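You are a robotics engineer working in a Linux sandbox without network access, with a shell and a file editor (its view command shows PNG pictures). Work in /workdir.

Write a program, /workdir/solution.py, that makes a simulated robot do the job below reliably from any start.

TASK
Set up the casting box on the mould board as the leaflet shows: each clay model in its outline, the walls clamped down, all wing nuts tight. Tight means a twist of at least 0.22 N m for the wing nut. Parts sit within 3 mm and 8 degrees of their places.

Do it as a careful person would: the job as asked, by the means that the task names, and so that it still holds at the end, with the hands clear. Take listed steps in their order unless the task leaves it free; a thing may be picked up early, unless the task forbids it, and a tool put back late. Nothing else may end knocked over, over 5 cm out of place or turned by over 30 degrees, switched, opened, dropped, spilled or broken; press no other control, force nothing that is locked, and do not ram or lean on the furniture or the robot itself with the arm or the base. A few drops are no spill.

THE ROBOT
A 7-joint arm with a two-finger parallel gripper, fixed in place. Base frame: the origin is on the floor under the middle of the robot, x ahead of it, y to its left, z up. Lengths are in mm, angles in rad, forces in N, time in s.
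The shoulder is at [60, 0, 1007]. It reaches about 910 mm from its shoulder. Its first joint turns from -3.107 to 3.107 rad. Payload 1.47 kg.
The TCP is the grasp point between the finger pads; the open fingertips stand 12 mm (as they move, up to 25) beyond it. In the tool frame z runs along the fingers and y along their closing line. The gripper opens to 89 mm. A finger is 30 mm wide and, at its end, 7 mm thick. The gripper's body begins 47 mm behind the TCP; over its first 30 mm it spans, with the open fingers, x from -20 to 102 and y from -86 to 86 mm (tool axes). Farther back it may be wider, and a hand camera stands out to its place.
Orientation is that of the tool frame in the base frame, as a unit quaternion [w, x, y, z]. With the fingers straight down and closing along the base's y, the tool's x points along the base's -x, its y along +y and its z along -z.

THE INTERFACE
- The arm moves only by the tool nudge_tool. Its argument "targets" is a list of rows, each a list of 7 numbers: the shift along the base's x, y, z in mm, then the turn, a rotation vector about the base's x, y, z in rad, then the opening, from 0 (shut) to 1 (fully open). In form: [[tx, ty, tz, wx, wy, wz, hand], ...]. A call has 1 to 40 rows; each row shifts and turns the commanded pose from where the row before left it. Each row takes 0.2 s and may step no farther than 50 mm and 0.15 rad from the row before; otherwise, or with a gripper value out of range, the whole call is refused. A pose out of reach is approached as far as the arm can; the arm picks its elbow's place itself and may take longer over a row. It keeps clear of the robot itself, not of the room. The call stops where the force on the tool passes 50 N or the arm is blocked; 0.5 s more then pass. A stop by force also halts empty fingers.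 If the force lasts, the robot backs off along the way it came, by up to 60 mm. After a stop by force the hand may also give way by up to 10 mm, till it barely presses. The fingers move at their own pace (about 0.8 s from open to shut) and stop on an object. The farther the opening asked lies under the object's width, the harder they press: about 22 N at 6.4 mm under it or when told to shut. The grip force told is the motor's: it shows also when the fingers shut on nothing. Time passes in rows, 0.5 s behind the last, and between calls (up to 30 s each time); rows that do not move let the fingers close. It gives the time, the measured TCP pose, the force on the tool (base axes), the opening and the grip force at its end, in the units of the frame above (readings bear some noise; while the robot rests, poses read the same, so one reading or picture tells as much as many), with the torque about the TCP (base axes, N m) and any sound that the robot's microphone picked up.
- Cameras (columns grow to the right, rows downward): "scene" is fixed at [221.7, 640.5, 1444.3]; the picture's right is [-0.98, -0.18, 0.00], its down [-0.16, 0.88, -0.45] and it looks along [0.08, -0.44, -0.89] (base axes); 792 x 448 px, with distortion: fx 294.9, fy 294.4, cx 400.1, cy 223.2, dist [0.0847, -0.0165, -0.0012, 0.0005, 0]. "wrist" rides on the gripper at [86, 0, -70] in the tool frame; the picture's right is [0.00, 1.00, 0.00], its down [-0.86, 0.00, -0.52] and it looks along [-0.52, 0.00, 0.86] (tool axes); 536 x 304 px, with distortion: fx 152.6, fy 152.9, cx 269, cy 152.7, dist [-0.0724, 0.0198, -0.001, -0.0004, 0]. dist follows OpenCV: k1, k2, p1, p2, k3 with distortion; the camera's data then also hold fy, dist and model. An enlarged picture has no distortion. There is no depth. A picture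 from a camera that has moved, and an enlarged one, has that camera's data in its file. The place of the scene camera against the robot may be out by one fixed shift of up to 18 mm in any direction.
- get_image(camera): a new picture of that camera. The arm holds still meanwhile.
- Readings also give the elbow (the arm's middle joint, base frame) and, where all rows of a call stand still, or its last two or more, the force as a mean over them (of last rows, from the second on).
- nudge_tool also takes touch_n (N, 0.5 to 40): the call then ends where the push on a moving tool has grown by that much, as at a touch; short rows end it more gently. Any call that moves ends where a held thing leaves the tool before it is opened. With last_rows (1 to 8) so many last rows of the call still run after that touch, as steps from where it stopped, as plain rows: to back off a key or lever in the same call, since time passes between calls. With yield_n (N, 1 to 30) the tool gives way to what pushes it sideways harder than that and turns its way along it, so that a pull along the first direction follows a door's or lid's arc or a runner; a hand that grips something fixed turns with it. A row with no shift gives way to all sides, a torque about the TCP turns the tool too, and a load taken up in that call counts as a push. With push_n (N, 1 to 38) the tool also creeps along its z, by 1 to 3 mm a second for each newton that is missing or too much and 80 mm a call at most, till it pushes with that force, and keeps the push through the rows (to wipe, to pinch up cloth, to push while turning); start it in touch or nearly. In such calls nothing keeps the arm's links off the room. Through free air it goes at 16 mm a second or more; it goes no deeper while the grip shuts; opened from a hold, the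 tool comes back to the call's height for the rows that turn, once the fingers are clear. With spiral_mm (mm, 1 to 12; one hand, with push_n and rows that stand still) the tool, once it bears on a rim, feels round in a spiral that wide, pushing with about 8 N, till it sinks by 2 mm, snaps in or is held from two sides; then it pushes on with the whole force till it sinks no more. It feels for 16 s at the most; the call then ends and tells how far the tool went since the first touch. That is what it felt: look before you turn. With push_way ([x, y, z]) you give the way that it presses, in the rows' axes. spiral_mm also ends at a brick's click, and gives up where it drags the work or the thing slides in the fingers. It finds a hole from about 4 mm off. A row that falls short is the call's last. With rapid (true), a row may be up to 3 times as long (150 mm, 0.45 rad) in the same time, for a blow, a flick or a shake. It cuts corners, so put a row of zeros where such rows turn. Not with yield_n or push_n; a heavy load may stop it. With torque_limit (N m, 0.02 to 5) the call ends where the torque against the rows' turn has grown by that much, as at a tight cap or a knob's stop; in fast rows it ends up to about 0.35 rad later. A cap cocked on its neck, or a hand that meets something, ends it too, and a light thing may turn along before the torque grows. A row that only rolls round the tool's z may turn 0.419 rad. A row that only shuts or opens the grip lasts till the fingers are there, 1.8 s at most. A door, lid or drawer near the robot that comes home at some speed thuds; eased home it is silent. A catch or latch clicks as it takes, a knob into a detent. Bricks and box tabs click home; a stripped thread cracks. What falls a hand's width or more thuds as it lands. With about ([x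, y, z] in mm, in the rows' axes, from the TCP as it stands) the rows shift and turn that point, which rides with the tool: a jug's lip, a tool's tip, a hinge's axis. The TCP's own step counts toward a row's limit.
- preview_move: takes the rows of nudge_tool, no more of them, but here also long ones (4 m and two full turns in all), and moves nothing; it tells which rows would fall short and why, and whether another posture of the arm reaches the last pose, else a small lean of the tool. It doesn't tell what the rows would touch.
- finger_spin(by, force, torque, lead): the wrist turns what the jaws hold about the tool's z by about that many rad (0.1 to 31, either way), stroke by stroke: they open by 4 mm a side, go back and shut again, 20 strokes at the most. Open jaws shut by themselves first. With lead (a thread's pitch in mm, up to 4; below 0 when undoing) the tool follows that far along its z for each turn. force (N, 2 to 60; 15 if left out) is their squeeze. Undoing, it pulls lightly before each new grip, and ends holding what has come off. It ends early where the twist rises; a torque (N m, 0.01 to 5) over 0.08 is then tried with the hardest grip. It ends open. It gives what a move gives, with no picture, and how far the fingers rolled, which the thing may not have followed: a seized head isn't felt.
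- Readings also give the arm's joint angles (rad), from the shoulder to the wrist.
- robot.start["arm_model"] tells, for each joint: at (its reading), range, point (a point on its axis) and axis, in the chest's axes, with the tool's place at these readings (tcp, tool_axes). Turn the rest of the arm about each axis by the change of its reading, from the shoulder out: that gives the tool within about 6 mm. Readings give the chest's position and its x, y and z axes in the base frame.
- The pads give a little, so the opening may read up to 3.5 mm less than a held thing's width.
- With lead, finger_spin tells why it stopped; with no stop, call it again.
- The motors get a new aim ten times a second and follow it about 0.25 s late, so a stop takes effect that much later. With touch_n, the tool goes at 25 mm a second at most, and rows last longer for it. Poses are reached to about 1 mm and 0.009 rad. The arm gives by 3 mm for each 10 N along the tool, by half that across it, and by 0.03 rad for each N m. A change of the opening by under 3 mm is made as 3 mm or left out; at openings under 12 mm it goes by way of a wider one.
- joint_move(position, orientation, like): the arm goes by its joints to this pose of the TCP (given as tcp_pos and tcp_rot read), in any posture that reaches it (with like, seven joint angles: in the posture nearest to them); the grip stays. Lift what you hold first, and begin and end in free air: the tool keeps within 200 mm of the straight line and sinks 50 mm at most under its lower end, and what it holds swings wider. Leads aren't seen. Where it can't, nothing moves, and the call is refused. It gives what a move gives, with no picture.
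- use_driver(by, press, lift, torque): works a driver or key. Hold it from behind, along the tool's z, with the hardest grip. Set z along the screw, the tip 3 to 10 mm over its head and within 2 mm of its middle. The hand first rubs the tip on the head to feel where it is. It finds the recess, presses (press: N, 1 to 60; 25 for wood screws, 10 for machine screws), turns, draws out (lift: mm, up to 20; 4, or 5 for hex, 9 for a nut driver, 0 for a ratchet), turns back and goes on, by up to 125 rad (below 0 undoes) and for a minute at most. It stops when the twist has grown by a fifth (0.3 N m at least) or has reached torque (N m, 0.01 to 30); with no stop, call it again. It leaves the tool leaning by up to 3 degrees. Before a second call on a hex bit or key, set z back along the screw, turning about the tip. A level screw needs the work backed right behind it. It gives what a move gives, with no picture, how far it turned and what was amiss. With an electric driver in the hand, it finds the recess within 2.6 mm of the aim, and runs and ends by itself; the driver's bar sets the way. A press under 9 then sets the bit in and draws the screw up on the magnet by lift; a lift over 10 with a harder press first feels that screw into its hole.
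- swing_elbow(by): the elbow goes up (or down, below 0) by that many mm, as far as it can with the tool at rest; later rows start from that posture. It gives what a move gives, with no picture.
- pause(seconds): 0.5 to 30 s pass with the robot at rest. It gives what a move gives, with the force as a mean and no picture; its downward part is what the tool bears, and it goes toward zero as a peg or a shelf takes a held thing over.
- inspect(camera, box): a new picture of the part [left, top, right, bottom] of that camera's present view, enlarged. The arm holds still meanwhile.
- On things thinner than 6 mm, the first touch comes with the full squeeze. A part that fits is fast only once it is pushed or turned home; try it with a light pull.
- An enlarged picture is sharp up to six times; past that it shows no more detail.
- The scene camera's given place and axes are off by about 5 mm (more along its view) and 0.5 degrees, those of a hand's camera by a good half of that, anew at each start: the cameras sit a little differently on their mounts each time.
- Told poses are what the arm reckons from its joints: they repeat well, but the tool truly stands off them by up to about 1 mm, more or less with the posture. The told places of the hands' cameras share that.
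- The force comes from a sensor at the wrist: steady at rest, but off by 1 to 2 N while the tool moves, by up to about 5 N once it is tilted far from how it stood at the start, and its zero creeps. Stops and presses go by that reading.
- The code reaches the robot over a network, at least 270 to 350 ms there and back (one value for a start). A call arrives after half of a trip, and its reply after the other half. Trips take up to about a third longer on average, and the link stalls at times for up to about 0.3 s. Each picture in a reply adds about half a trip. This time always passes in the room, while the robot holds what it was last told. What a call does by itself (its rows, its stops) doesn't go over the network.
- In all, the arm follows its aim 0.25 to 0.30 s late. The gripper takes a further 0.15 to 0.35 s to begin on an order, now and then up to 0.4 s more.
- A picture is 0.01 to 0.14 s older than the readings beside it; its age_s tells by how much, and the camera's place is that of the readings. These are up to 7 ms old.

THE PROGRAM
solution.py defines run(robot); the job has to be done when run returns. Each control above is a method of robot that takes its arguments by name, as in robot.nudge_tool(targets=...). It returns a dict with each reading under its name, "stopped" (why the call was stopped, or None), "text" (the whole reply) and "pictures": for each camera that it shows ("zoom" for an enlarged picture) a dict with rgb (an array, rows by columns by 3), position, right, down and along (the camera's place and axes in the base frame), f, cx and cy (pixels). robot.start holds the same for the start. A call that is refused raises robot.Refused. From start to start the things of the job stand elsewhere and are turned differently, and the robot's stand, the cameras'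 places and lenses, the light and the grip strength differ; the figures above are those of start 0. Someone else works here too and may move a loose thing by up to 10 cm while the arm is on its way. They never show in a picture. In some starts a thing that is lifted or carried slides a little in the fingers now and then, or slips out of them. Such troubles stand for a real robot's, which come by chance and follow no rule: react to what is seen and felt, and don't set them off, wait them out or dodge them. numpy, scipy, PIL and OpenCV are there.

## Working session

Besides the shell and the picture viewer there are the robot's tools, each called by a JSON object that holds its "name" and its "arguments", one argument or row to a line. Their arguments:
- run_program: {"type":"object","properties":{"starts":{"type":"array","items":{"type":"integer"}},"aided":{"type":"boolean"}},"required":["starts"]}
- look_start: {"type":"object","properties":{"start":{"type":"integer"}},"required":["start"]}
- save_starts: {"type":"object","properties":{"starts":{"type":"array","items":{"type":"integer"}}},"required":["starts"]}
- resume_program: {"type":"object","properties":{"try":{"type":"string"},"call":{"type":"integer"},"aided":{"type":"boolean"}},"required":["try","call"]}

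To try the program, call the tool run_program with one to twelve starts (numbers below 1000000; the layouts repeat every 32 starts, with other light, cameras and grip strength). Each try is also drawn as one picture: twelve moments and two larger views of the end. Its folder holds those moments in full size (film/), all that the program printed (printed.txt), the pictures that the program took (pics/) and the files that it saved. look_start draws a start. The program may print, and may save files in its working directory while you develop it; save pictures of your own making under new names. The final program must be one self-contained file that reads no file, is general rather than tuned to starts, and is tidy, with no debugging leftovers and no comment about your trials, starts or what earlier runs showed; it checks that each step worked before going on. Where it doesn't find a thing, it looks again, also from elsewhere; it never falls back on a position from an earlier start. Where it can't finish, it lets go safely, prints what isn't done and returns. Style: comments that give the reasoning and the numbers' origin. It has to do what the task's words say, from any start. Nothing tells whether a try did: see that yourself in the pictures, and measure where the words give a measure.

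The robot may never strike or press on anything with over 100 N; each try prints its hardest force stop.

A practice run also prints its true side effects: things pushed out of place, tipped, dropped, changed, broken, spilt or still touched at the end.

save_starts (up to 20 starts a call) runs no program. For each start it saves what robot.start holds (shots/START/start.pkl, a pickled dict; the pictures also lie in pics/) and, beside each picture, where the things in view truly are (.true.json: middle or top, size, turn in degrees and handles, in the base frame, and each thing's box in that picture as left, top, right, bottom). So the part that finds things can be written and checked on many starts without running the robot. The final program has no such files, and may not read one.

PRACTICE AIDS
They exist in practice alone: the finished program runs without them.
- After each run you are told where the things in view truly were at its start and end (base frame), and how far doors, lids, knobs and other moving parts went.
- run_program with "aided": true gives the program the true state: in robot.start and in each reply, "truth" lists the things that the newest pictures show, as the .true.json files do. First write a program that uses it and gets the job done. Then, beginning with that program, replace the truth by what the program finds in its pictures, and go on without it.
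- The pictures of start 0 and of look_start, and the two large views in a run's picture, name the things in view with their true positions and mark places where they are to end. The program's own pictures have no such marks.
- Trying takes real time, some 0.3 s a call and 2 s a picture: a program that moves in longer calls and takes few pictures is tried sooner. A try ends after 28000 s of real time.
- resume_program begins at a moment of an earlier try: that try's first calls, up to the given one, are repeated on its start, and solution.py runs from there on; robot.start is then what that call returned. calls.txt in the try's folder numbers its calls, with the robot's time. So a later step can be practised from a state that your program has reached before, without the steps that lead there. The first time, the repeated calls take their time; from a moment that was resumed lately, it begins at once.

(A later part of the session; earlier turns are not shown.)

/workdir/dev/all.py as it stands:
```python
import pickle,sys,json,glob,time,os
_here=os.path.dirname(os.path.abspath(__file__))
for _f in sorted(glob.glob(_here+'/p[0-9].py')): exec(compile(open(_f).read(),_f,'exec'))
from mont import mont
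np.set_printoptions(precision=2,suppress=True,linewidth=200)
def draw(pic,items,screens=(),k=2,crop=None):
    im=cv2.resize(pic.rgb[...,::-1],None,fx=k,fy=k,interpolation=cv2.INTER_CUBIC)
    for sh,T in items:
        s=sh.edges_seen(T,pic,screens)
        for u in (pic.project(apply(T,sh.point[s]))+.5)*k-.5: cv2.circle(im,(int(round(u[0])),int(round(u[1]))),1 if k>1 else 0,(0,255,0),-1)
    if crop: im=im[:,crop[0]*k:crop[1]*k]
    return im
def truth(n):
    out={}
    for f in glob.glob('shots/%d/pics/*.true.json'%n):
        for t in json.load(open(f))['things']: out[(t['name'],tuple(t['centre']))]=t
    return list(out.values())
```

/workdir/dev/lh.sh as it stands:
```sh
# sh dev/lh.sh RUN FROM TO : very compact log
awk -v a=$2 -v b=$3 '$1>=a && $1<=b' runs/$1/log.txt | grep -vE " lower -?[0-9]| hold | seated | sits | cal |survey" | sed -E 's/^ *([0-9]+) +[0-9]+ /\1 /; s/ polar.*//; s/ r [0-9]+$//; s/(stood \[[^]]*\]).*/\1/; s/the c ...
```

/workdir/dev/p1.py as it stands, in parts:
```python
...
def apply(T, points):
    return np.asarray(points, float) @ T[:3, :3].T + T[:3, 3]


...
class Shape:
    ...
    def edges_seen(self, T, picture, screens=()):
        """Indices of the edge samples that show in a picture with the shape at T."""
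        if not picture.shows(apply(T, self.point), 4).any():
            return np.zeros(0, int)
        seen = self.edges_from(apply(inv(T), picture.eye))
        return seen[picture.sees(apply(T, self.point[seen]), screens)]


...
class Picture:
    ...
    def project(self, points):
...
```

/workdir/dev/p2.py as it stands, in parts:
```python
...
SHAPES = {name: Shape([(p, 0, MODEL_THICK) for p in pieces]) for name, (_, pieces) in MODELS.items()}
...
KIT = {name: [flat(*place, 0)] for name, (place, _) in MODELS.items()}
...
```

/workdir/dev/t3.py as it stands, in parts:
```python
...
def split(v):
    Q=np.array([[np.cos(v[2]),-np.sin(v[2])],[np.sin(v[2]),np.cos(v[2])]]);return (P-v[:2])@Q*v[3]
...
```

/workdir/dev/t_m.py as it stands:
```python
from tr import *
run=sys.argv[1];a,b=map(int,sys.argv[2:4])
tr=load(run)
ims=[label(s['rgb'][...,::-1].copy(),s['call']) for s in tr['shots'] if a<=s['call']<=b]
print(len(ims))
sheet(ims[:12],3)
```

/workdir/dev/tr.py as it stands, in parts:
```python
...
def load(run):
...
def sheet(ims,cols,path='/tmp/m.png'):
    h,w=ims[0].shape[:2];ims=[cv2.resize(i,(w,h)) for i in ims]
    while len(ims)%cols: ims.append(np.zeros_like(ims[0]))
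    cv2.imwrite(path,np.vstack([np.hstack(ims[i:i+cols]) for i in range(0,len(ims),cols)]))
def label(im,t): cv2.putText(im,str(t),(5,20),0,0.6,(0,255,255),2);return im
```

```bash
cd /workdir && sh dev/lh.sh 047_start105 312 385; python3 dev/t_m.py 047_start105 316 375; echo; sh dev/lh.sh 047_start110 405 470; awk '$1>=245 && $1<=305' runs/047_start103/log.txt | cut -c1-110
```

```text
313 pick washer w 22 gap 21 play 7.0
315 ! {} stopped in row 4: the held thing left the tool; [] gap 0.0 F [-0.1, 0.3, -0.1]
316 FAILED the washer slipped out of the fingers
326 examine [ 277. -126. 751.] True sups ['0.89/91', '0.89/91', '0.90/89', '0.90/89', '0.90/89', '0.90/89', '0.91/91', '0.91/91'] 
326 locate washer True [ 277 -125 751] moved 11 lean 90 merit [1.17, 1.04]
329 review True
329 shove washer False [ 277 -125 751]
334 FAILED the jaws shut to 0 mm, the washer measures 21
337 FAILED the robot refused a move (it found no way there; nothing moved)
344 examine [ 279. -126. 751.] True sups ['0.89/89', '0.89/89', '0.89/91', '0.89/91'] cov 0.72
344 locate washer True [ 279. -125 751] moved 1.6 lean 90 merit [0.99, 0.93]
347 review True
347 shove washer False [ 279. -125 751]
351 ! {} stopped in row 1: the force on the tool passed its limit at 50 N (the readings are from after the stop); [] gap 9.9 F [-1
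352 FAILED the washer slipped out of the fingers
357 FAILED the robot refused a move (it found no way there; nothing moved)
362 examine [ 274. -129. 751.] True sups ['0.91/91', '0.91/91', '0.91/89', '0.91/89', '0.92/91', '0.92/91', '0.92/89', '0.92/89'] 
362 locate washer True [ 274 -129 751] moved 16 lean 90 merit [1.16, 0.99]
365 review True
365 shove washer False [ 274 -129 751]
370 pick washer w 22 gap 9.9 play 2.0
375 aside [ 384 -198 865]
384 examine [ 401. -207. 751.] True sups ['0.90/89', '0.90/89', '0.90/91', '0.90/91', '0.92/89', '0.92/89', '0.92/91', '0.92/91'] 
384 locate washer True [ 401 -206 751] moved 9.5 lean 90 merit [1.21, 1.19]
15

406 == screwed
409 locate nut True [586 225. 748] moved 5.3 lean 90 merit [1.09, 0.99]
414 pick nut w 41 gap 40 play 7.0
418 ! {'touch_n': 2.5} stopped in row 12: the held thing left the tool; [] gap 23 F [-0.1, 1.2, 0.3]
419 FAILED the nut has turned in the fingers
426 aside [594 165 824]
428 locate nut True [659 221 748] moved 0.3 lean 90 merit [1.07, 1.0]
432 review True
437 pick nut w 41 gap 40 play 7.0
442 FAILED the nut has turned in the fingers
445 FAILED the nut has turned in the fingers
450 aside [667 122 830]
452 locate nut True [569 163 750] moved 9.9 lean 0 merit [1.1, 0.59]
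456 review True
461 pick nut w 16 gap 16 play 7.0
469 == installed nut
 246  547   lower 57.4 True err [0.52, 0.83, -0.19]
 247  550   lower 54.3 True err [1.82, 0.93, -0.08]
 250  554   lower 56.9 True err [0.43, 0.93, -0.11]
 251  556   lower 54.5 True err [1.63, 1.83, -0.11]
 254  560   lower 57.8 True err [0.32, 0.75, -0.07]
 255  562   lower 54.6 True err [0.52, 0.15, -0.07]
 258  567   lower 56.5 True err [0.82, 1.22, -0.04]
 259  569   lower 54.0 True err [1.62, 1.72, 0.22]
 262  574   lower 54.8 True err [0.49, 0.83, 0.11]
 263  575   lower 54.6 True err [0.59, 0.83, 0.11]
 267  585   lower 8.1 True err [0.28, 0.44, -0.04]
 270  590  anew gap 8.9
 272  591  hold [-1.  -0.1  0.  -0.1 -0.9  0. ] sup 0.74
 274  595   lower 56.1 True err [0.49, 0.56, 0.07]
 275  597   lower 55.1 True err [1.09, 0.46, -0.04]
 278  601   lower 57.4 True err [0.48, 0.97, 0.43]
 279  604   lower 55.3 True err [1.28, 1.17, 0.42]
 282  608   lower 55.0 True err [0.38, 0.38, 0.2]
 283  610   lower 55.0 True err [0.28, 0.48, 0.3]
 286  614   lower 57.6 True err [0.27, 0.71, 0.02]
 287  617   lower 54.8 True err [1.17, 1.01, 0.02]
 290  621   lower 56.7 True err [0.37, 0.02, -0.05]
 291  623   lower 55.2 True err [0.77, 0.72, 0.2]
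 294  628   lower 55.0 True err [0.86, 0.07, 0.02]
 295  629   lower 54.9 True err [0.66, 0.27, 0.02]
 298  634   lower 57.0 True err [1.03, 0.55, -0.04]
 299  636   lower 54.2 True err [1.53, 1.45, -0.04]
 301  639   FAILED the short wall doesn't go into its place
 304  650   lower 44.4 True err [0.06, -0.43, 0.28]
 304  650   FAILED the short wall touched down too early
```

View /tmp/m.png

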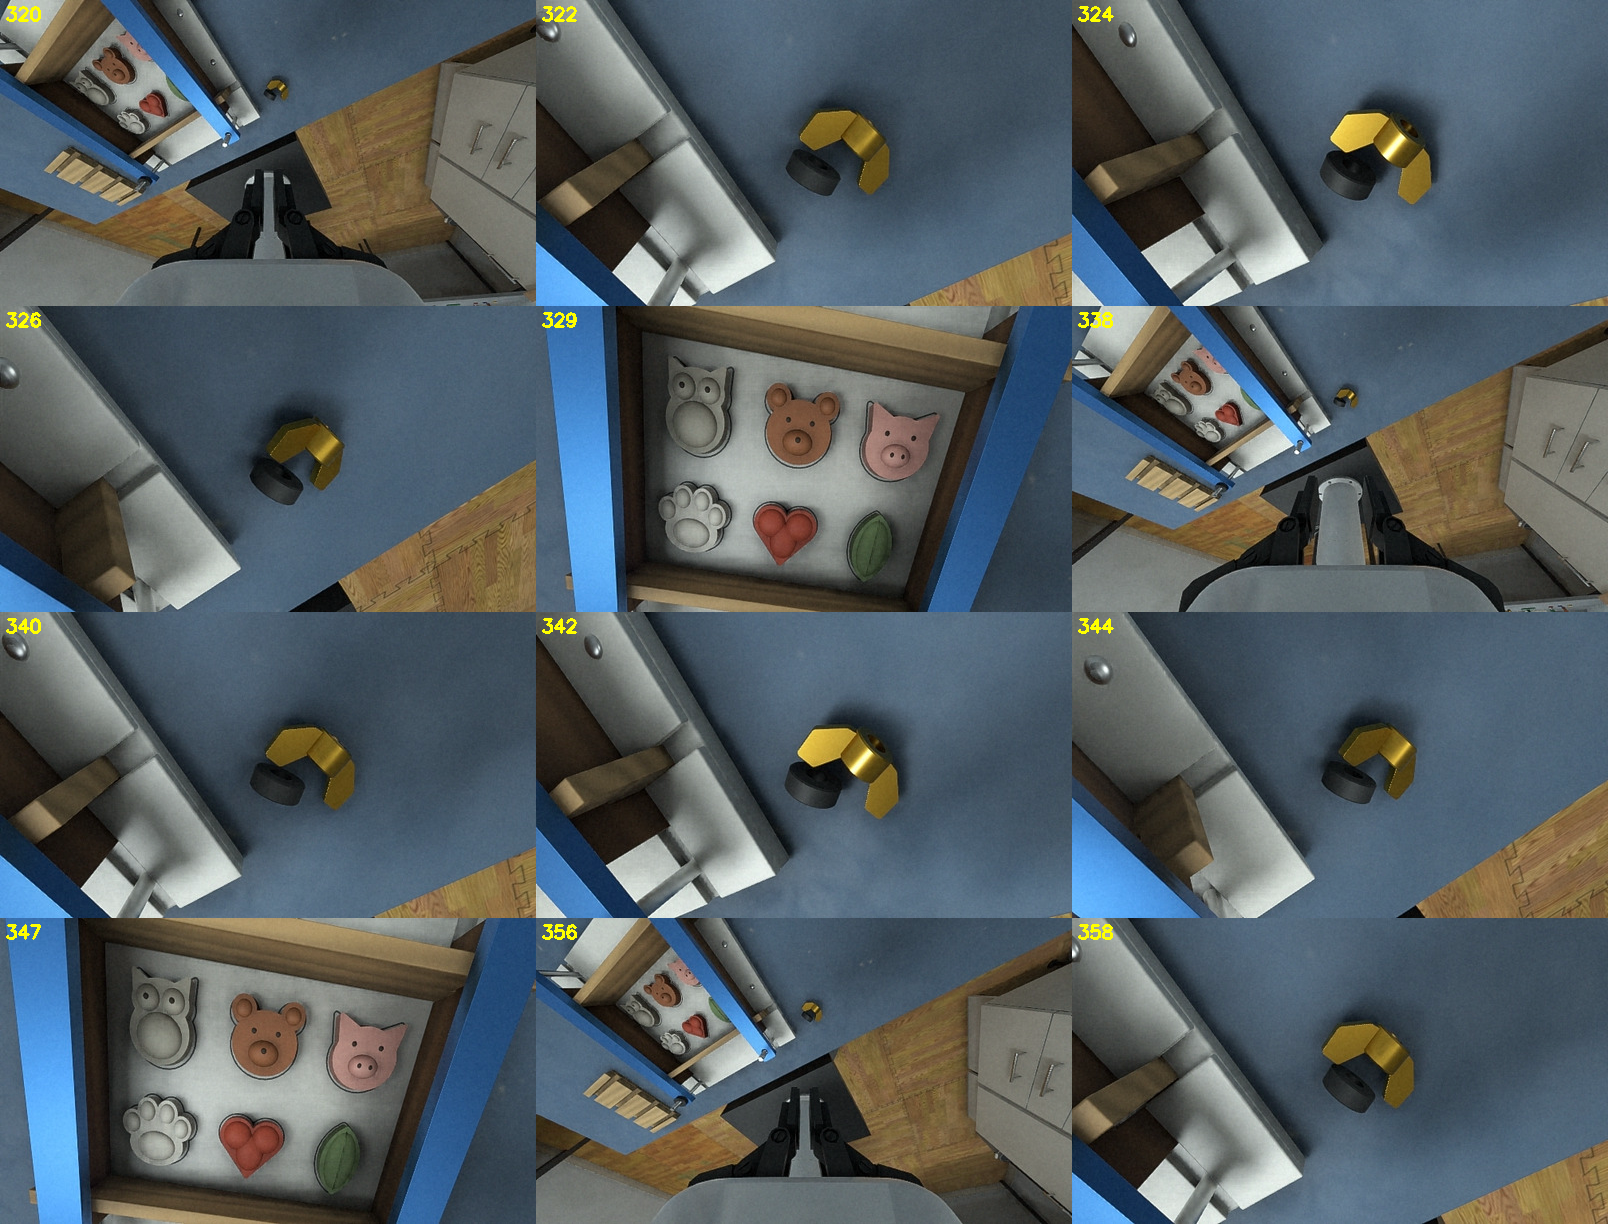

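```bash
cd /workdir && awk '$1>=195 && $1<=246' runs/047_start103/log.txt | cut -c1-130;  python3 dev/t_m.py 047_start103 205 330; echo; awk '$1>=215 && $1<=300' runs/043_start98/log.txt | cut -c1-130
```

```text
 198  460 pick short wall w 8.6 gap 8.9 play 7.0 polar [-1.44, -0.0, -0.0] J3 -0.11
 200  467  hold [-0.3 -0.4  0.1 -0.3  0.7 -0. ] sup 0.89
 202  472   lower 39.9 True err [0.03, 0.5, 0.03]
 203  476   lower 26.0 True err [1.23, 0.7, 0.03]
 206  480   lower 26.3 True err [0.49, 0.4, 0.03]
 207  482   lower 26.3 True err [0.49, 0.4, 0.03]
 210  487   lower 26.8 True err [0.51, 0.75, 0.1]
 211  489   lower 26.6 True err [0.91, 0.75, 0.1]
 214  493   lower 25.7 True err [0.68, 0.03, -0.27]
 215  495   lower 25.5 True err [0.78, 0.13, -0.27]
 218  500   lower 26.9 True err [0.81, 0.52, 0.07]
 219  502   lower 26.6 True err [0.81, 0.92, 0.07]
 222  506   lower 27.2 True err [-0.0, 0.55, -0.01]
 223  508   lower 26.5 True err [0.2, -0.05, -0.16]
 226  513   lower 26.9 True err [0.5, -0.91, 0.07]
 227  514   lower 26.7 True err [0.6, -0.81, 0.07]
 231  524   lower 13.9 True err [-0.54, -0.01, 0.03]
 234  528  anew gap 9.1
 236  530  hold [ 2.3 -0.1  0.  -0.  -0.1 -0.1] sup 0.63
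 238  534   lower 57.8 True err [0.82, 0.39, 0.07]
 239  536   lower 55.0 True err [1.42, 1.49, 0.17]
 242  541   lower 56.9 True err [0.7, -0.17, 0.07]
 243  543   lower 54.9 True err [0.8, 0.63, 0.17]
 246  547   lower 57.4 True err [0.52, 0.83, -0.19]
12

 215  539 pick short wall w 8.6 gap 8.9 play 7.0 polar [-0.7, -0.0, -0.0] J3 0.13
 217  546  hold [ 0.   0.1  0.1  0.1  0.5 -0. ] sup 0.84
 219  552   lower 45.0 True err [0.04, -0.03, 0.02]
 220  556   lower 27.3 True err [1.74, 1.37, 0.02]
 223  560   lower 28.1 True err [0.95, 0.86, 0.12]
 224  562   lower 28.0 True err [0.85, 1.16, 0.17]
 227  567   lower 29.3 True err [0.09, 0.81, 0.12]
 228  569   lower 29.0 True err [0.29, 1.11, -0.03]
 231  573   lower 28.8 True err [-0.0, -0.47, 0.02]
 232  575   lower 28.5 True err [0.3, -0.27, 0.02]
 235  580   lower 29.7 True err [0.69, 0.38, 0.02]
 236  581   lower 29.6 True err [0.99, -0.02, 0.02]
 239  586   lower 29.9 True err [-0.67, -0.09, -0.09]
 240  588   lower 29.7 True err [-0.07, -0.19, 0.02]
 243  593   lower 29.1 True err [0.89, -0.83, 0.02]
 244  595   lower 28.9 True err [0.99, -0.73, 0.02]
 248  604   lower 16.3 True err [0.57, 0.05, 0.02]
 251  609  anew gap 9.2
 253  610  hold [ 4.3  0.1  0.   0.1 -0.5  0. ] sup 0.67
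 255  615   lower 55.1 True err [0.6, 0.12, -0.02]
 256  617   lower 53.7 True err [1.2, 0.42, -0.02]
 259  621   lower 53.6 True err [-0.14, 0.28, -0.02]
 260  623   lower 53.5 True err [-0.14, 0.18, -0.02]
 263  628   lower 54.5 True err [0.56, 0.73, -0.02]
 264  630   lower 53.7 True err [1.06, 0.43, 0.09]
 267  634   lower 55.5 True err [0.66, 0.45, -0.02]
 268  636   lower 54.5 True err [0.96, 0.75, -0.02]
 271  641   lower 53.8 True err [-0.07, -0.5, 0.06]
 272  642   lower 53.8 True err [-0.07, -0.5, 0.06]
 275  647   lower 55.8 True err [0.92, 0.81, -0.06]
 276  649   lower 54.4 True err [1.52, 1.11, -0.06]
 279  654   lower 54.4 True err [0.63, 0.08, -0.02]
 280  656   lower 54.4 True err [0.43, 0.18, -0.02]
 284  665   lower 6.9 True err [0.23, 0.05, -0.02]
 287  670  anew gap 9.2
 289  672   FAILED the short wall doesn't sit in the jaws as it should
 292  684   lower 42.4 True err [-0.1, -0.11, -0.2]
 292  684   FAILED the short wall touched down too early
 295  699   lower 22.7 True err [-0.16, -0.01, 0.09]
 297  703  aside [563.4 128.4 870.4]
 299  707 locate short wall True [556.2 129.  765.8] moved 7.7 lean 0 merit [1.34, 1.19] r 513
```

View /tmp/m.png

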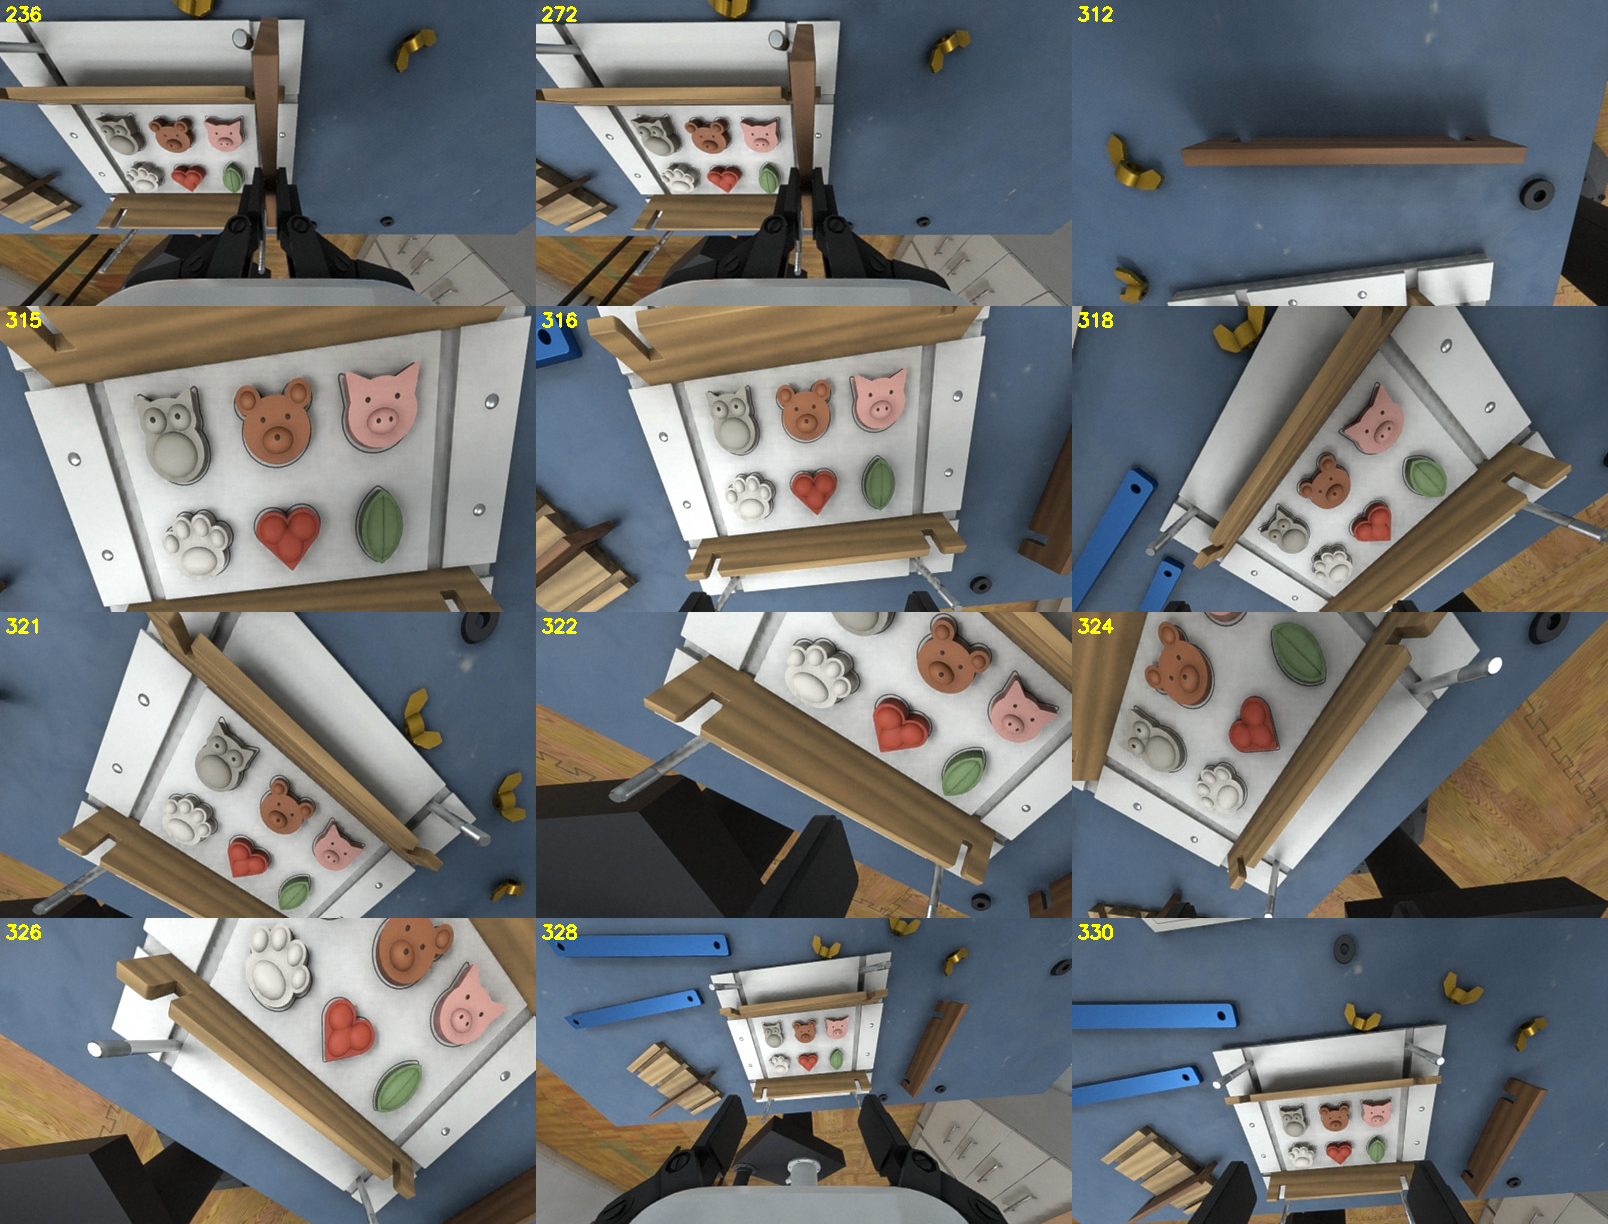

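```bash
cd /workdir && sed -n 1,22p dev/p2.py; awk '$1>=160 && $1<=200' runs/047_start103/log.txt | cut -c1-130;  python3 dev/t_m.py 047_start103 165 205; echo; awk '$1>=180 && $1<=215' runs/043_start98/log.txt | cut -c1-130
python3 - <<'E'
import glob,re
for f in sorted(glob.glob('/workdir/runs/0[2-4]*/log.txt')):
    if 'CHAOS' in open(f).read(): continue
    L=open(f).read().split('\n');out=[];cur=None
    for l in L:
        if 'pick short wall' in l: cur=[]
        elif cur is not None:
            m=re.search(r' lower (-?[\d.]+) ',l)
            if m: cur.append('%.0f'%(float(m[1])-4))
            if 'anew' in l: cur.append('A')
            if 'seated' in l or 'FAILED' in l or 'aside' in l:
                if len(cur)>2: out.append(' '.join(cur[:18]))
                cur=None
    if out: print(f.split('/')[-2],out)
E
```

```text
# ---------------------------------------------------------------------------
# The kit. Its sizes were measured in close-ups from the hand camera.
# Board frame: origin in the middle of its top, x along the long grooves,
# y toward the row of animals.
# ---------------------------------------------------------------------------
BOARD_HALF, BOARD_THICK = (142.0, 137.0), 18.0
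GROOVE_X, GROOVE_Y, GROOVE_HALF, GROOVE_DEPTH = 100.0, 72.0, 5.25, 6.0
STUD_Y, STUD_TOP = 118.0, 84.2
STUDS = [(sx * GROOVE_X, sy * STUD_Y) for sy in (1, -1) for sx in (-1, 1)]
MODEL_THICK, WALL_HEIGHT, BAR_THICK, WASHER_THICK = 12.0, 52.0, 12.0, 8.0
RELIEF = 5.0    # snouts, eyes and pads stand 4 to 6 mm proud of a model's face
SLOT, TAB = 10.7, 18.65    # the widths of a wall's slots, and of the tabs between them and its ends
WALL_TOP = WALL_HEIGHT - GROOVE_DEPTH
NUT_HEIGHT, NUT_SPAN, NUT_HUB = 21.0, 42.0, 8.0
PITCH = 1.25    # the studs are M8
THREAD_START = 7.7    # a nut slides down its stud until it is this far above its washer


def leaf_outline():
    t = np.linspace(-1, 1, 25)[:-1]
    half = np.c_[12.8 * (1 - t * t) ** 0.75, 22.8 * t]
 162  388 pick long wall w 8.6 gap 8.9 play 7.0 polar [-1.47, -0.0, -0.0] J3 0.15
 165  398  hold [-0.5 -0.1  0.  -0.  -0.  -0.1] sup 0.92
 167  403   lower 8.8 True err [0.24, 0.25, 0.12]
 168  404   lower 7.2 True err [0.64, 0.35, 0.23]
 171  409   lower 7.9 True err [-0.4, 0.17, 0.12]
 172  411   lower 7.0 True err [-0.1, -0.23, 0.12]
 175  415   lower 6.8 True err [0.52, 0.09, 0.12]
 176  417   lower 6.8 True err [0.62, 0.09, 0.12]
 179  422   lower 6.9 True err [-0.19, 0.3, -0.13]
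 180  423   lower 6.8 True err [-0.19, 0.3, -0.03]
 183  428   lower 6.9 True err [-0.26, 0.06, 0.02]
 184  429   lower 6.9 True err [-0.46, -0.04, 0.02]
 187  434   lower 8.0 True err [0.53, 0.19, -0.03]
 188  436   lower 6.5 True err [0.63, 0.59, -0.03]
 188  436  seated [ 0.3 -0.2  2.5  0.2 -0.   0. ] F [-0.5  0.9  0.1]
 191  440  sits long wall True [ 0.3 -1.5  0.1  0.   0.1  0. ] sup 0.94
 191  440 == installed long wall
 193  445 locate short wall True [162.8 423.5 772.1] moved 0.2 lean 0 merit [1.2, 1.18] r 436
 198  460 pick short wall w 8.6 gap 8.9 play 7.0 polar [-1.44, -0.0, -0.0] J3 -0.11
 200  467  hold [-0.3 -0.4  0.1 -0.3  0.7 -0. ] sup 0.89
4

 180  447 locate long wall True [167.  580.6 771.8] moved 0.4 lean 0 merit [1.16, 1.04] r 590
 185  463 pick long wall w 8.6 gap 8.9 play 7.0 polar [-0.82, -0.0, -0.0] J3 0.48
 187  472  hold [ 0.   0.  -0.1  0.   0.5  0. ] sup 0.91
 189  476   lower 4.2 True err [-0.19, 0.31, 0.11]
 189  476  seated [-0.2  0.1  0.2  0.1 -0.2  0.2] F [-0.4  0.4  0.6]
 192  480  sits long wall True [-0.6  0.3  0.1  0.  -0.   0.1] sup 0.94
 192  480 == installed long wall
 195  486 locate long wall True [130.5 552.8 771.8] moved 0.2 lean 0 merit [1.23, 1.09] r 557
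 200  501 pick long wall w 8.6 gap 8.9 play 7.0 polar [-0.76, -0.0, -0.0] J3 0.17
 202  509  hold [ 0.6  0.1 -0.1  0.   0.3  0.1] sup 0.88
 204  514   lower 8.3 True err [0.48, 0.23, 0.07]
 205  516   lower 4.3 True err [0.18, -0.07, -0.08]
 205  516  seated [ 0.1  0.   0.4 -0.1  0.1 -0. ] F [-0.5 -0.1  0.5]
 208  520  sits long wall True [-0.1 -0.1  0.1  0.1  0.   0. ] sup 0.94
 208  520 == installed long wall
 210  524 locate short wall True [ 93.9 524.7 771.8] moved 0.1 lean 0 merit [1.2, 1.03] r 526
 215  539 pick short wall w 8.6 gap 8.9 play 7.0 polar [-0.7, -0.0, -0.0] J3 0.13
022_start5 ['3 2 2 2 2 2 2 2 2 2 2 2 2 2 2 2', '6 3 3 3 3 3 5 3 3 3 3 3 3 3 1 1']
025_start10 ['26 26 26 26 26 26 26 26 26 26 26 26 26 26 4 A 25 0', '26 26 26 26 26 26 26 26 26 26 26 26 26 26 4 A 1']
043_start100 ['5 5 6 6 1']
043_start98 ['41 23 24 24 25 25 25 24 26 26 26 26 25 25 12 A 51 50']
047_start103 ['36 22 22 22 23 23 22 22 23 23 23 22 23 23 10 A 54 51']
```

View /tmp/m.png

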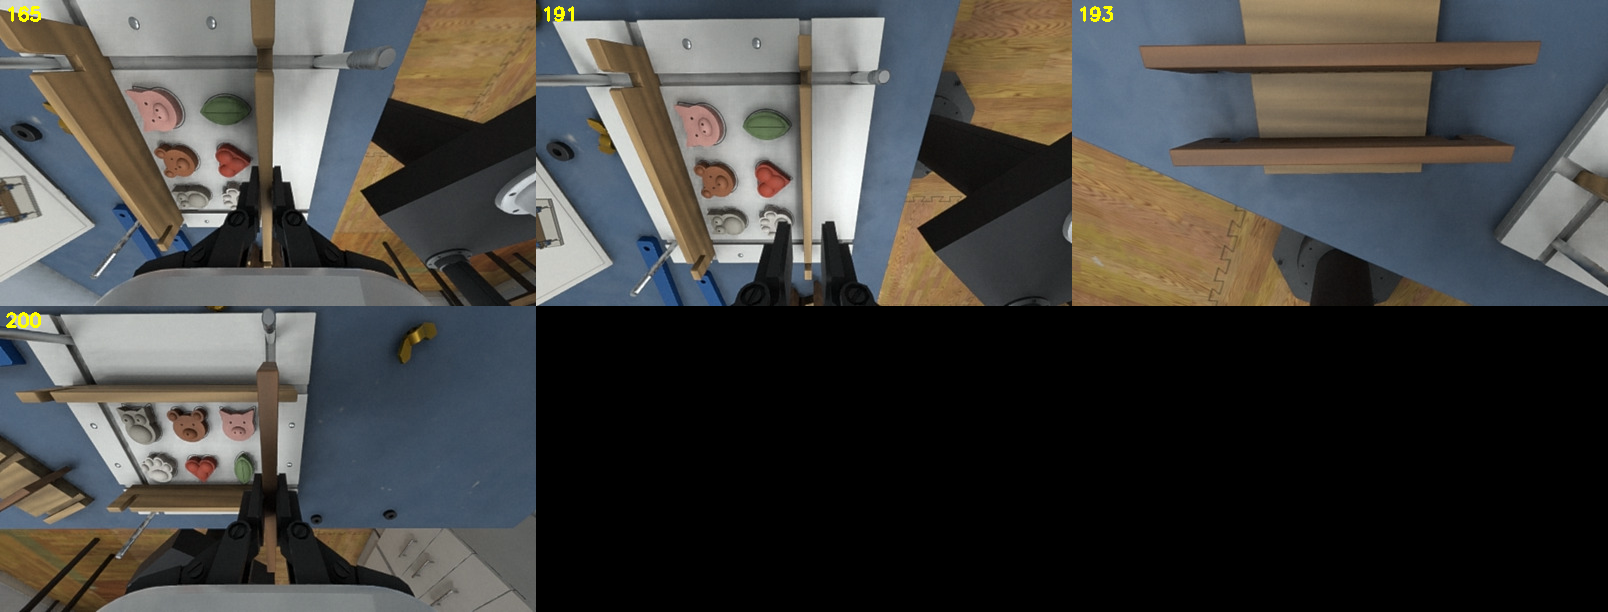

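```bash
cd /workdir && cat dev/tr.py | head -50; cat > dev/t_lean.py <<'E'
from tr import *
ims=[]
for run,calls in (('047_start103',(191,200,236)),('043_start98',(208,217,253))):
    tr=load(run);B=tr['states']['survey']['B'];c=tr['states']['survey']['c']
    for s in tr['shots']:
        if s['call'] in calls:
            p=pic(s,c);im=cv2.resize(s['rgb'][...,::-1].copy(),None,fx=1.4,fy=1.4)
            for pl in KIT['long wall']:
                sh=SHAPES['long wall'];T=B@pl
                for u in p.project(apply(T,sh.point[sh.edges_seen(T,p)])): cv2.circle(im,tuple(np.round(u*1.4).astype(int)),1,(0,0,255),-1)
            ims.append(label(im,s['call']))
sheet([ims[i] for i in (0,3,1,4,2,5)],2)
E
python3 dev/t_lean.py
```

```text
from all import *
def load(run):
    tr=pickle.load(open(f'runs/{run}/trace.pkl','rb'))
    for s in tr['shots']:
        if 'jpg' in s: s['rgb']=cv2.imdecode(s['jpg'],1)
    if 'survey' not in tr['states'] and run>'035':
        b=load([r[5:] for r in sorted(glob.glob('runs/*'+run[3:])) if r[5:]<run][-1]);tr['states']['survey']=b['states']['survey']
        for s in tr['shots']: s['white']=b['shots'][0]['white']
        return tr
    st=tr['states'].get('survey')
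    if st:
        p=pic_of(tr['shots'][0],st['c']);white=white_of(p,st['B'])
        for s in tr['shots']: s['white']=white
    return tr
def pic_of(s,c):
    d=dict(rgb=s['rgb'],f=s['f'][0],fy=s['f'][1],cx=s['centre'][0]+.5,cy=s['centre'][1]+.5,right=s['told'][:3,0],down=s['told'][:3,1],along=s['told'][:3,2],position=s['told'][:3,3])
    return Picture(d,c,[(finger_shape(round(s['gap']+2)),s['T'])],s.get('white'))
def bench_of(st):
    b=Bench(st['B'],np.array([60.,0,1007]))
    for k,T,pl in st['things']:
        t=Thing(k,T);t.placed=pl;b.things.append(t)
    b.rack=[(RACK,T) for T in st['rack']]
    b.extend(apply(st['B'],np.c_[rect(-600,600,-200,490),np.zeros(4)]))
    return b
def sheet(ims,cols,path='/tmp/m.png'):
    h,w=ims[0].shape[:2];ims=[cv2.resize(i,(w,h)) for i in ims]
    while len(ims)%cols: ims.append(np.zeros_like(ims[0]))
    cv2.imwrite(path,np.vstack([np.hstack(ims[i:i+cols]) for i in range(0,len(ims),cols)]))
def label(im,t): cv2.putText(im,str(t),(5,20),0,0.6,(0,255,255),2);return imTraceback (most recent call last):
  File "/workdir/dev/t_lean.py", line 7, in <module>
    p=pic(s,c);im=cv2.resize(s['rgb'][...,::-1].copy(),None,fx=1.4,fy=1.4)
      ^^^
NameError: name 'pic' is not defined
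```

```bash
cd /workdir && sed -i 's/p=pic(s,c)/p=pic_of(s,c)/' dev/t_lean.py && python3 dev/t_lean.py
```

```text
(no output)
```

View /tmp/m.png

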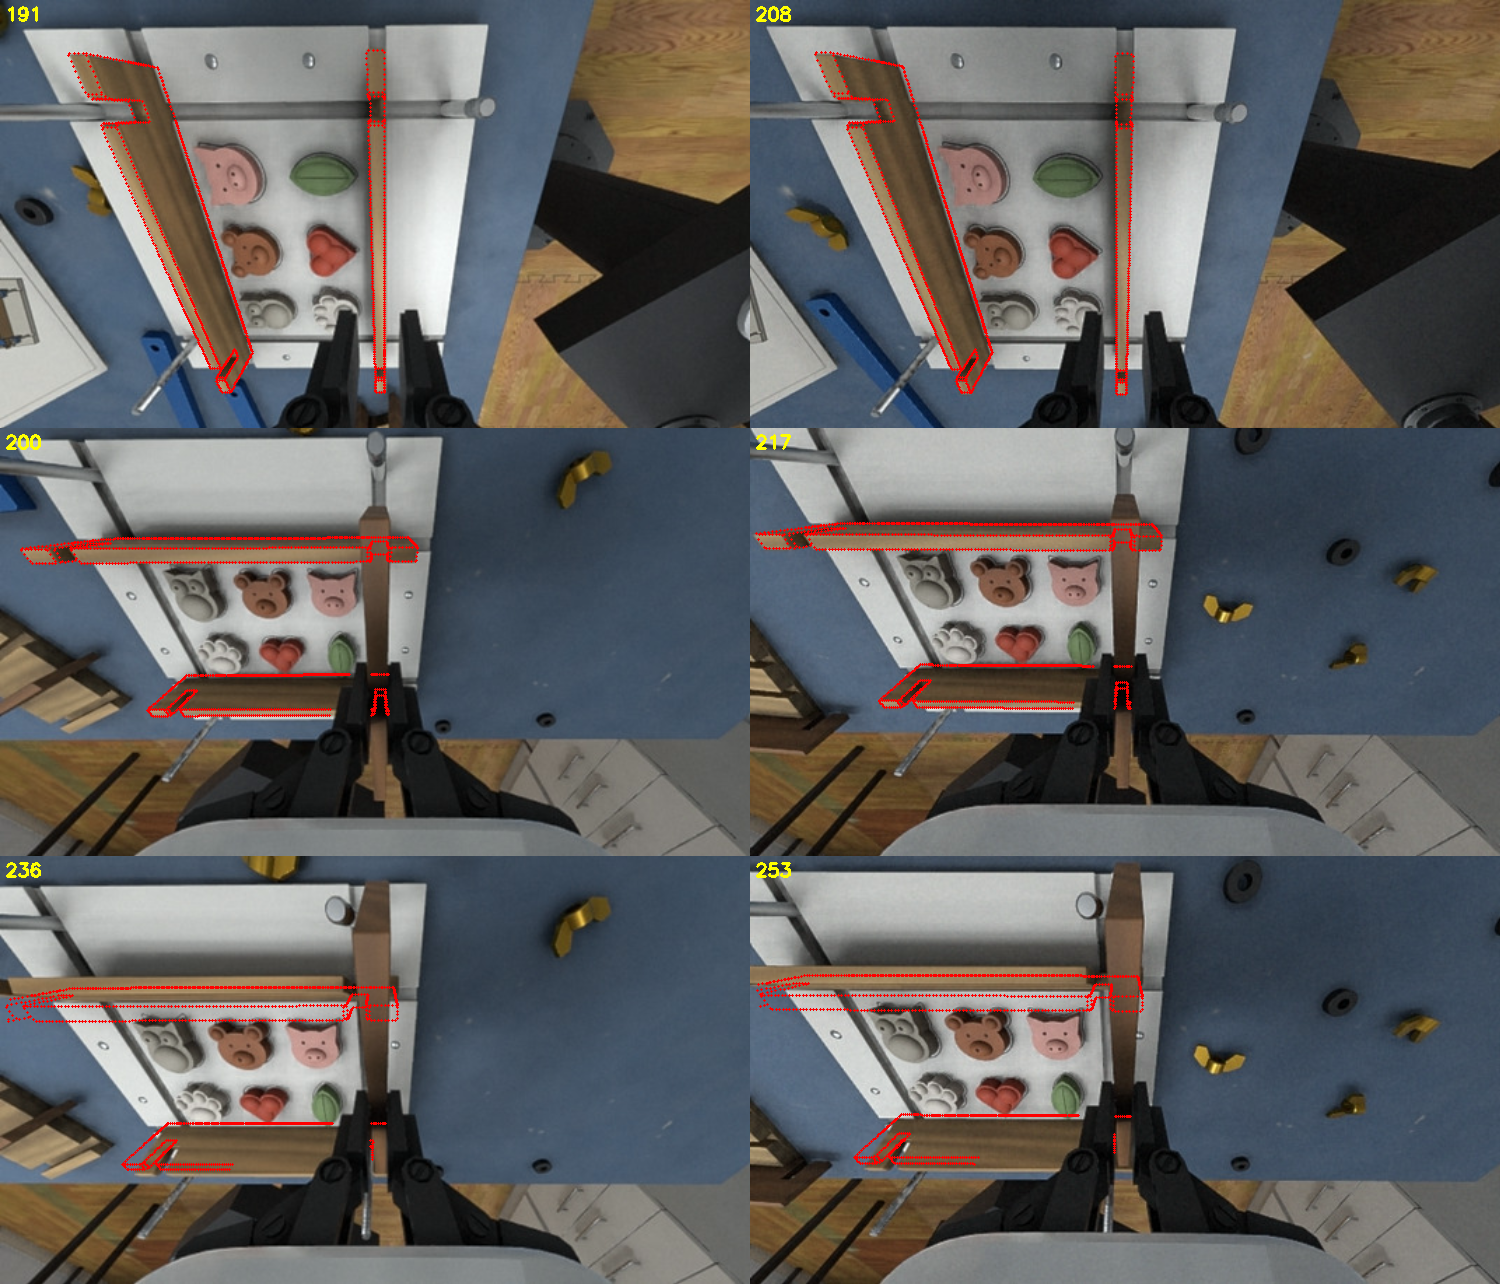

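```bash
cd /workdir && cat > solution.py <<'E'
def run(robot):
    r=robot.inspect(camera='wrist',box=[134,30,402,182]);r=robot.inspect(camera='wrist',box=[134,130,402,282])
    r=robot.get_image(camera='wrist')
    print(robot.start['tcp_pos'],robot.start['force'],robot.start['wrist_torque'])
    for t in r['truth']:
        if 'wall' in str(t): print({k:v for k,v in t.items() if k!='box'})
E
sed -n '199,236p' runs/047_start103/calls.txt | tr '\n' ';'
```

```text
199 466.7 s nudge_tool;200 467.1 s inspect;201 469.1 s nudge_tool;202 472.4 s nudge_tool;203 476.0 s nudge_tool;204 477.4 s nudge_tool;205 478.9 s nudge_tool;206 480.5 s nudge_tool;207 482.3 s nudge_tool;208 483.8 s nudge_tool;209 485.2 s nudge_tool;210 486.8 s nudge_tool;211 488.6 s nudge_tool;212 490.1 s nudge_tool;213 491.5 s nudge_tool;214 493.2 s nudge_tool;215 495.2 s nudge_tool;216 496.6 s nudge_tool;217 498.1 s nudge_tool;218 499.7 s nudge_tool;219 501.6 s nudge_tool;220 503.0 s nudge_tool;221 504.5 s nudge_tool;222 506.1 s nudge_tool;223 508.0 s nudge_tool;224 509.4 s nudge_tool;225 510.9 s nudge_tool;226 512.6 s nudge_tool;227 514.3 s nudge_tool;228 515.8 s nudge_tool;229 517.6 s nudge_tool;230 520.3 s nudge_tool;231 523.7 s nudge_tool;232 525.4 s nudge_tool;233 526.8 s nudge_tool;234 528.5 s nudge_tool;235 529.9 s nudge_tool;236 530.3 s inspect;
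```

{"name": "resume_program", "arguments": {
  "try": "047_start103",
  "call": 203,
  "aided": true
}}

```text
start 103: the program ran to its end; ended at 478 s after 3 calls; force stops 0; side effects: mb short wall is still touched; picture: runs/048_start103/film.png
truly, at the start (base frame, mm): owl model middle [746.0, 125.0, 749.0], turned 41.0 degrees; bear model middle [606.0, 142.0, 749.0], turned -103.0 degrees; pig model middle [704.0, 56.0, 748.0], turned -161.0 degrees; paw model middle [537.0, 100.0, 748.0], turned 57.0 degrees; heart model middle [664.0, -4.0, 748.0], turned 10.0 degrees; leaf model middle [733.0, -88.0, 748.0], turned 163.0 degrees; long mould wall middle [193.0, 511.0, 772.0], turned -19.0 degrees; short mould wall middle [163.0, 424.0, 772.0], turned -19.0 degrees; clamp bar middle [303.0, 604.0, 746.0], turned -41.0 degrees; long mould wall middle [208.0, 554.0, 772.0], turned -19.0 degrees; short mould wall middle [178.0, 467.0, 772.0], turned -19.0 degrees; clamp bar middle [417.0, 608.0, 746.0], turned -51.0 degrees; thick washer middle [627.0, 444.0, 744.0], turned 121.0 degrees; thick washer middle [821.0, 67.0, 744.0], turned 40.0 degrees; thick washer middle [466.0, 59.0, 744.0], turned 132.0 degrees; thick washer middle [575.0, -31.0, 744.0], turned 118.0 degrees
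truly, at the end (base frame, mm): owl model middle [433.0, 376.0, 767.0], turned -45.0 degrees; bear model middle [476.0, 334.0, 767.0], turned -45.0 degrees; pig model middle [518.0, 292.0, 766.0], turned -45.0 degrees; paw model middle [388.0, 332.0, 766.0], turned -45.0 degrees; heart model middle [429.0, 287.0, 766.0], turned -45.0 degrees; leaf model middle [472.0, 246.0, 766.0], turned 134.0 degrees; long mould wall middle [503.0, 361.0, 778.0], turned 135.0 degrees; short mould wall middle [525.0, 240.0, 797.0], turned -135.0 degrees; clamp bar middle [303.0, 604.0, 746.0], turned -41.0 degrees; long mould wall middle [397.0, 255.0, 778.0], turned 135.0 degrees; short mould wall middle [178.0, 467.0, 772.0], turned -19.0 degrees; clamp bar middle [417.0, 608.0, 746.0], turned -51.0 degrees; thick washer middle [627.0, 444.0, 744.0], turned 121.0 degrees; thick washer middle [466.0, 59.0, 744.0], turned 132.0 degrees; thick washer middle [575.0, -31.0, 744.0], turned 118.0 degrees; wing nut middle [849.0, 150.0, 748.0], turned -26.0 degrees
[536.4, 251.1, 828.7] [0.1, 1.4, -0.4] [-0.07, -0.14, 0.04]
{'name': 'long mould wall', 'centre': [503.0, 361.0, 778.0], 'size': [248.0, 9.0, 52.0], 'yaw': 135.0, 'tilt': 2, 'foot_top_z': [752.0, 804.0]}
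{'name': 'short mould wall', 'centre': [525.0, 240.0, 797.0], 'size': [192.0, 9.0, 52.0], 'yaw': -135.0, 'tilt': 4, 'foot_top_z': [764.0, 830.0]}
{'name': 'long mould wall', 'centre': [397.0, 255.0, 778.0], 'size': [248.0, 9.0, 52.0], 'yaw': 135.0, 'tilt': 19, 'foot_top_z': [752.0, 804.0]}
{'name': 'short mould wall', 'centre': [178.0, 467.0, 772.0], 'size': [192.0, 9.0, 52.0], 'yaw': -19.0, 'tilt': 0, 'foot_top_z': [746.0, 798.0]}
```

{"name": "resume_program", "arguments": {
  "try": "047_start103",
  "call": 202,
  "aided": true
}}

```text
start 103: the program ran to its end; ended at 474 s after 3 calls; force stops 0; side effects: mb short wall is still touched; picture: runs/049_start103/film.png
truly, at the start (base frame, mm): owl model middle [746.0, 125.0, 749.0], turned 41.0 degrees; bear model middle [606.0, 142.0, 749.0], turned -103.0 degrees; pig model middle [704.0, 56.0, 748.0], turned -161.0 degrees; paw model middle [537.0, 100.0, 748.0], turned 57.0 degrees; heart model middle [664.0, -4.0, 748.0], turned 10.0 degrees; leaf model middle [733.0, -88.0, 748.0], turned 163.0 degrees; long mould wall middle [193.0, 511.0, 772.0], turned -19.0 degrees; short mould wall middle [163.0, 424.0, 772.0], turned -19.0 degrees; clamp bar middle [303.0, 604.0, 746.0], turned -41.0 degrees; long mould wall middle [208.0, 554.0, 772.0], turned -19.0 degrees; short mould wall middle [178.0, 467.0, 772.0], turned -19.0 degrees; clamp bar middle [417.0, 608.0, 746.0], turned -51.0 degrees; thick washer middle [627.0, 444.0, 744.0], turned 121.0 degrees; thick washer middle [821.0, 67.0, 744.0], turned 40.0 degrees; thick washer middle [466.0, 59.0, 744.0], turned 132.0 degrees; thick washer middle [575.0, -31.0, 744.0], turned 118.0 degrees
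truly, at the end (base frame, mm): owl model middle [433.0, 376.0, 767.0], turned -45.0 degrees; bear model middle [476.0, 334.0, 767.0], turned -45.0 degrees; pig model middle [518.0, 292.0, 766.0], turned -45.0 degrees; paw model middle [388.0, 332.0, 766.0], turned -45.0 degrees; heart model middle [429.0, 287.0, 766.0], turned -45.0 degrees; leaf model middle [472.0, 246.0, 766.0], turned 134.0 degrees; long mould wall middle [504.0, 362.0, 778.0], turned 135.0 degrees; short mould wall middle [525.0, 241.0, 808.0], turned -135.0 degrees; clamp bar middle [303.0, 604.0, 746.0], turned -41.0 degrees; long mould wall middle [402.0, 260.0, 778.0], turned 135.0 degrees; short mould wall middle [178.0, 467.0, 772.0], turned -19.0 degrees; clamp bar middle [417.0, 608.0, 746.0], turned -51.0 degrees; thick washer middle [627.0, 444.0, 744.0], turned 121.0 degrees; thick washer middle [466.0, 59.0, 744.0], turned 132.0 degrees; thick washer middle [575.0, -31.0, 744.0], turned 118.0 degrees; wing nut middle [849.0, 150.0, 748.0], turned -26.0 degrees
[535.1, 250.9, 842.6] [-0.8, 0.5, -0.4] [-0.08, -0.13, 0.0]
{'name': 'long mould wall', 'centre': [504.0, 362.0, 778.0], 'size': [248.0, 9.0, 52.0], 'yaw': 135.0, 'tilt': 0, 'foot_top_z': [752.0, 804.0]}
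{'name': 'short mould wall', 'centre': [525.0, 241.0, 808.0], 'size': [192.0, 9.0, 52.0], 'yaw': -135.0, 'tilt': 3, 'foot_top_z': [777.0, 839.0]}
{'name': 'long mould wall', 'centre': [402.0, 260.0, 778.0], 'size': [248.0, 9.0, 52.0], 'yaw': 135.0, 'tilt': 0, 'foot_top_z': [752.0, 804.0]}
{'name': 'short mould wall', 'centre': [178.0, 467.0, 772.0], 'size': [192.0, 9.0, 52.0], 'yaw': -19.0, 'tilt': 0, 'foot_top_z': [746.0, 798.0]}
```

```bash
cd /workdir && ls runs/049_start103/pics runs/049_start103/film | head -30; python3 - <<'E'
import cv2,glob,numpy as np
f=sorted(glob.glob('/workdir/runs/049_start103/pics/*.png'))[-3:]
ims=[cv2.resize(cv2.imread(x),(536,304)) for x in f]
cv2.imwrite('/tmp/m.png',np.hstack(ims))
E
```

```text
runs/049_start103/film:
00_0s.png
01_26s.png
02_57s.png
03_95s.png
04_117s.png
05_151s.png
06_187s.png
07_237s.png
08_280s.png
09_330s.png
10_407s.png
11_474s.png

runs/049_start103/pics:
240_zoom.json
240_zoom.png
241_zoom.json
241_zoom.png
242_wrist.json
242_wrist.png
```

```bash
cd /workdir && python3 - <<'E'
import glob,re,collections
for kind in ('short wall','long wall'):
  C=collections.Counter();S=[]
  for f in sorted(glob.glob('/workdir/runs/0[2-4]*/log.txt')):
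    if f.split('/')[-2]<'025': continue
    L=open(f).read().split('\n');cur=None
    for l in L:
        if 'pick '+kind in l: cur=[]
        elif cur is not None:
            m=re.search(r' lower (-?[\d.]+) ',l)
            if m: cur.append('%.0f'%abs(float(m[1])-4))
            if 'anew' in l: cur.append('A')
            if 'seated' in l: C[' '.join(cur[:2]+['..%d'%len(cur)]*(len(cur)>2))]+=1
            if 'seated' in l or 'FAILED' in l or 'aside' in l: cur=None
        m=re.search('sits '+kind+r' True \[(.*?)\]',l)
        if m: S.append([float(x) for x in m[1].split()][:2])
  import numpy as np
  print(kind,C.most_common());print(np.percentile(np.linalg.norm(S,axis=1),[50,90,97,100]))
E
```

```text
short wall [('0', 84), ('1', 18), ('1 1', 4), ('2 2', 2), ('4 0', 2), ('1 0', 2), ('26 26 ..18', 1), ('26 26 ..17', 1), ('5 4 ..17', 1), ('33 31 ..18', 1), ('7 4 ..17', 1), ('2 1', 1), ('2 0', 1), ('18 12 ..6', 1), ('4 4 ..17', 1), ('25 17 ..33', 1), ('3 2 ..4', 1), ('8 5 ..17', 1), ('5 5 ..5', 1), ('2', 1)]
[0.67082039 1.84119326 2.1954463  2.25610283]
long wall [('0', 72), ('4 0', 15), ('1', 15), ('1 0', 10), ('1 1', 4), ('2 1', 3), ('5 1', 2), ('4 4 ..5', 2), ('2 2', 2), ('4 1', 2), ('6 6 ..17', 1), ('6 6 ..12', 1), ('5 5 ..5', 1), ('8 4 ..18', 1), ('6 4 ..17', 1), ('9 2', 1), ('5 4 ..4', 1), ('6 1', 1), ('13 13 ..18', 1), ('5 2', 1), ('3 2', 1), ('7 7 ..17', 1), ('5 3 ..4', 1), ('8 3 ..17', 1), ('10 4 ..17', 1), ('5 3 ..17', 1), ('11 11 ..19', 1), ('3 0', 1), ('5 3 ..12', 1), ('7 6 ..17', 1), ('7 4 ..17', 1)]
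[0.4472136  0.81174438 1.22349507 1.52970585]
```

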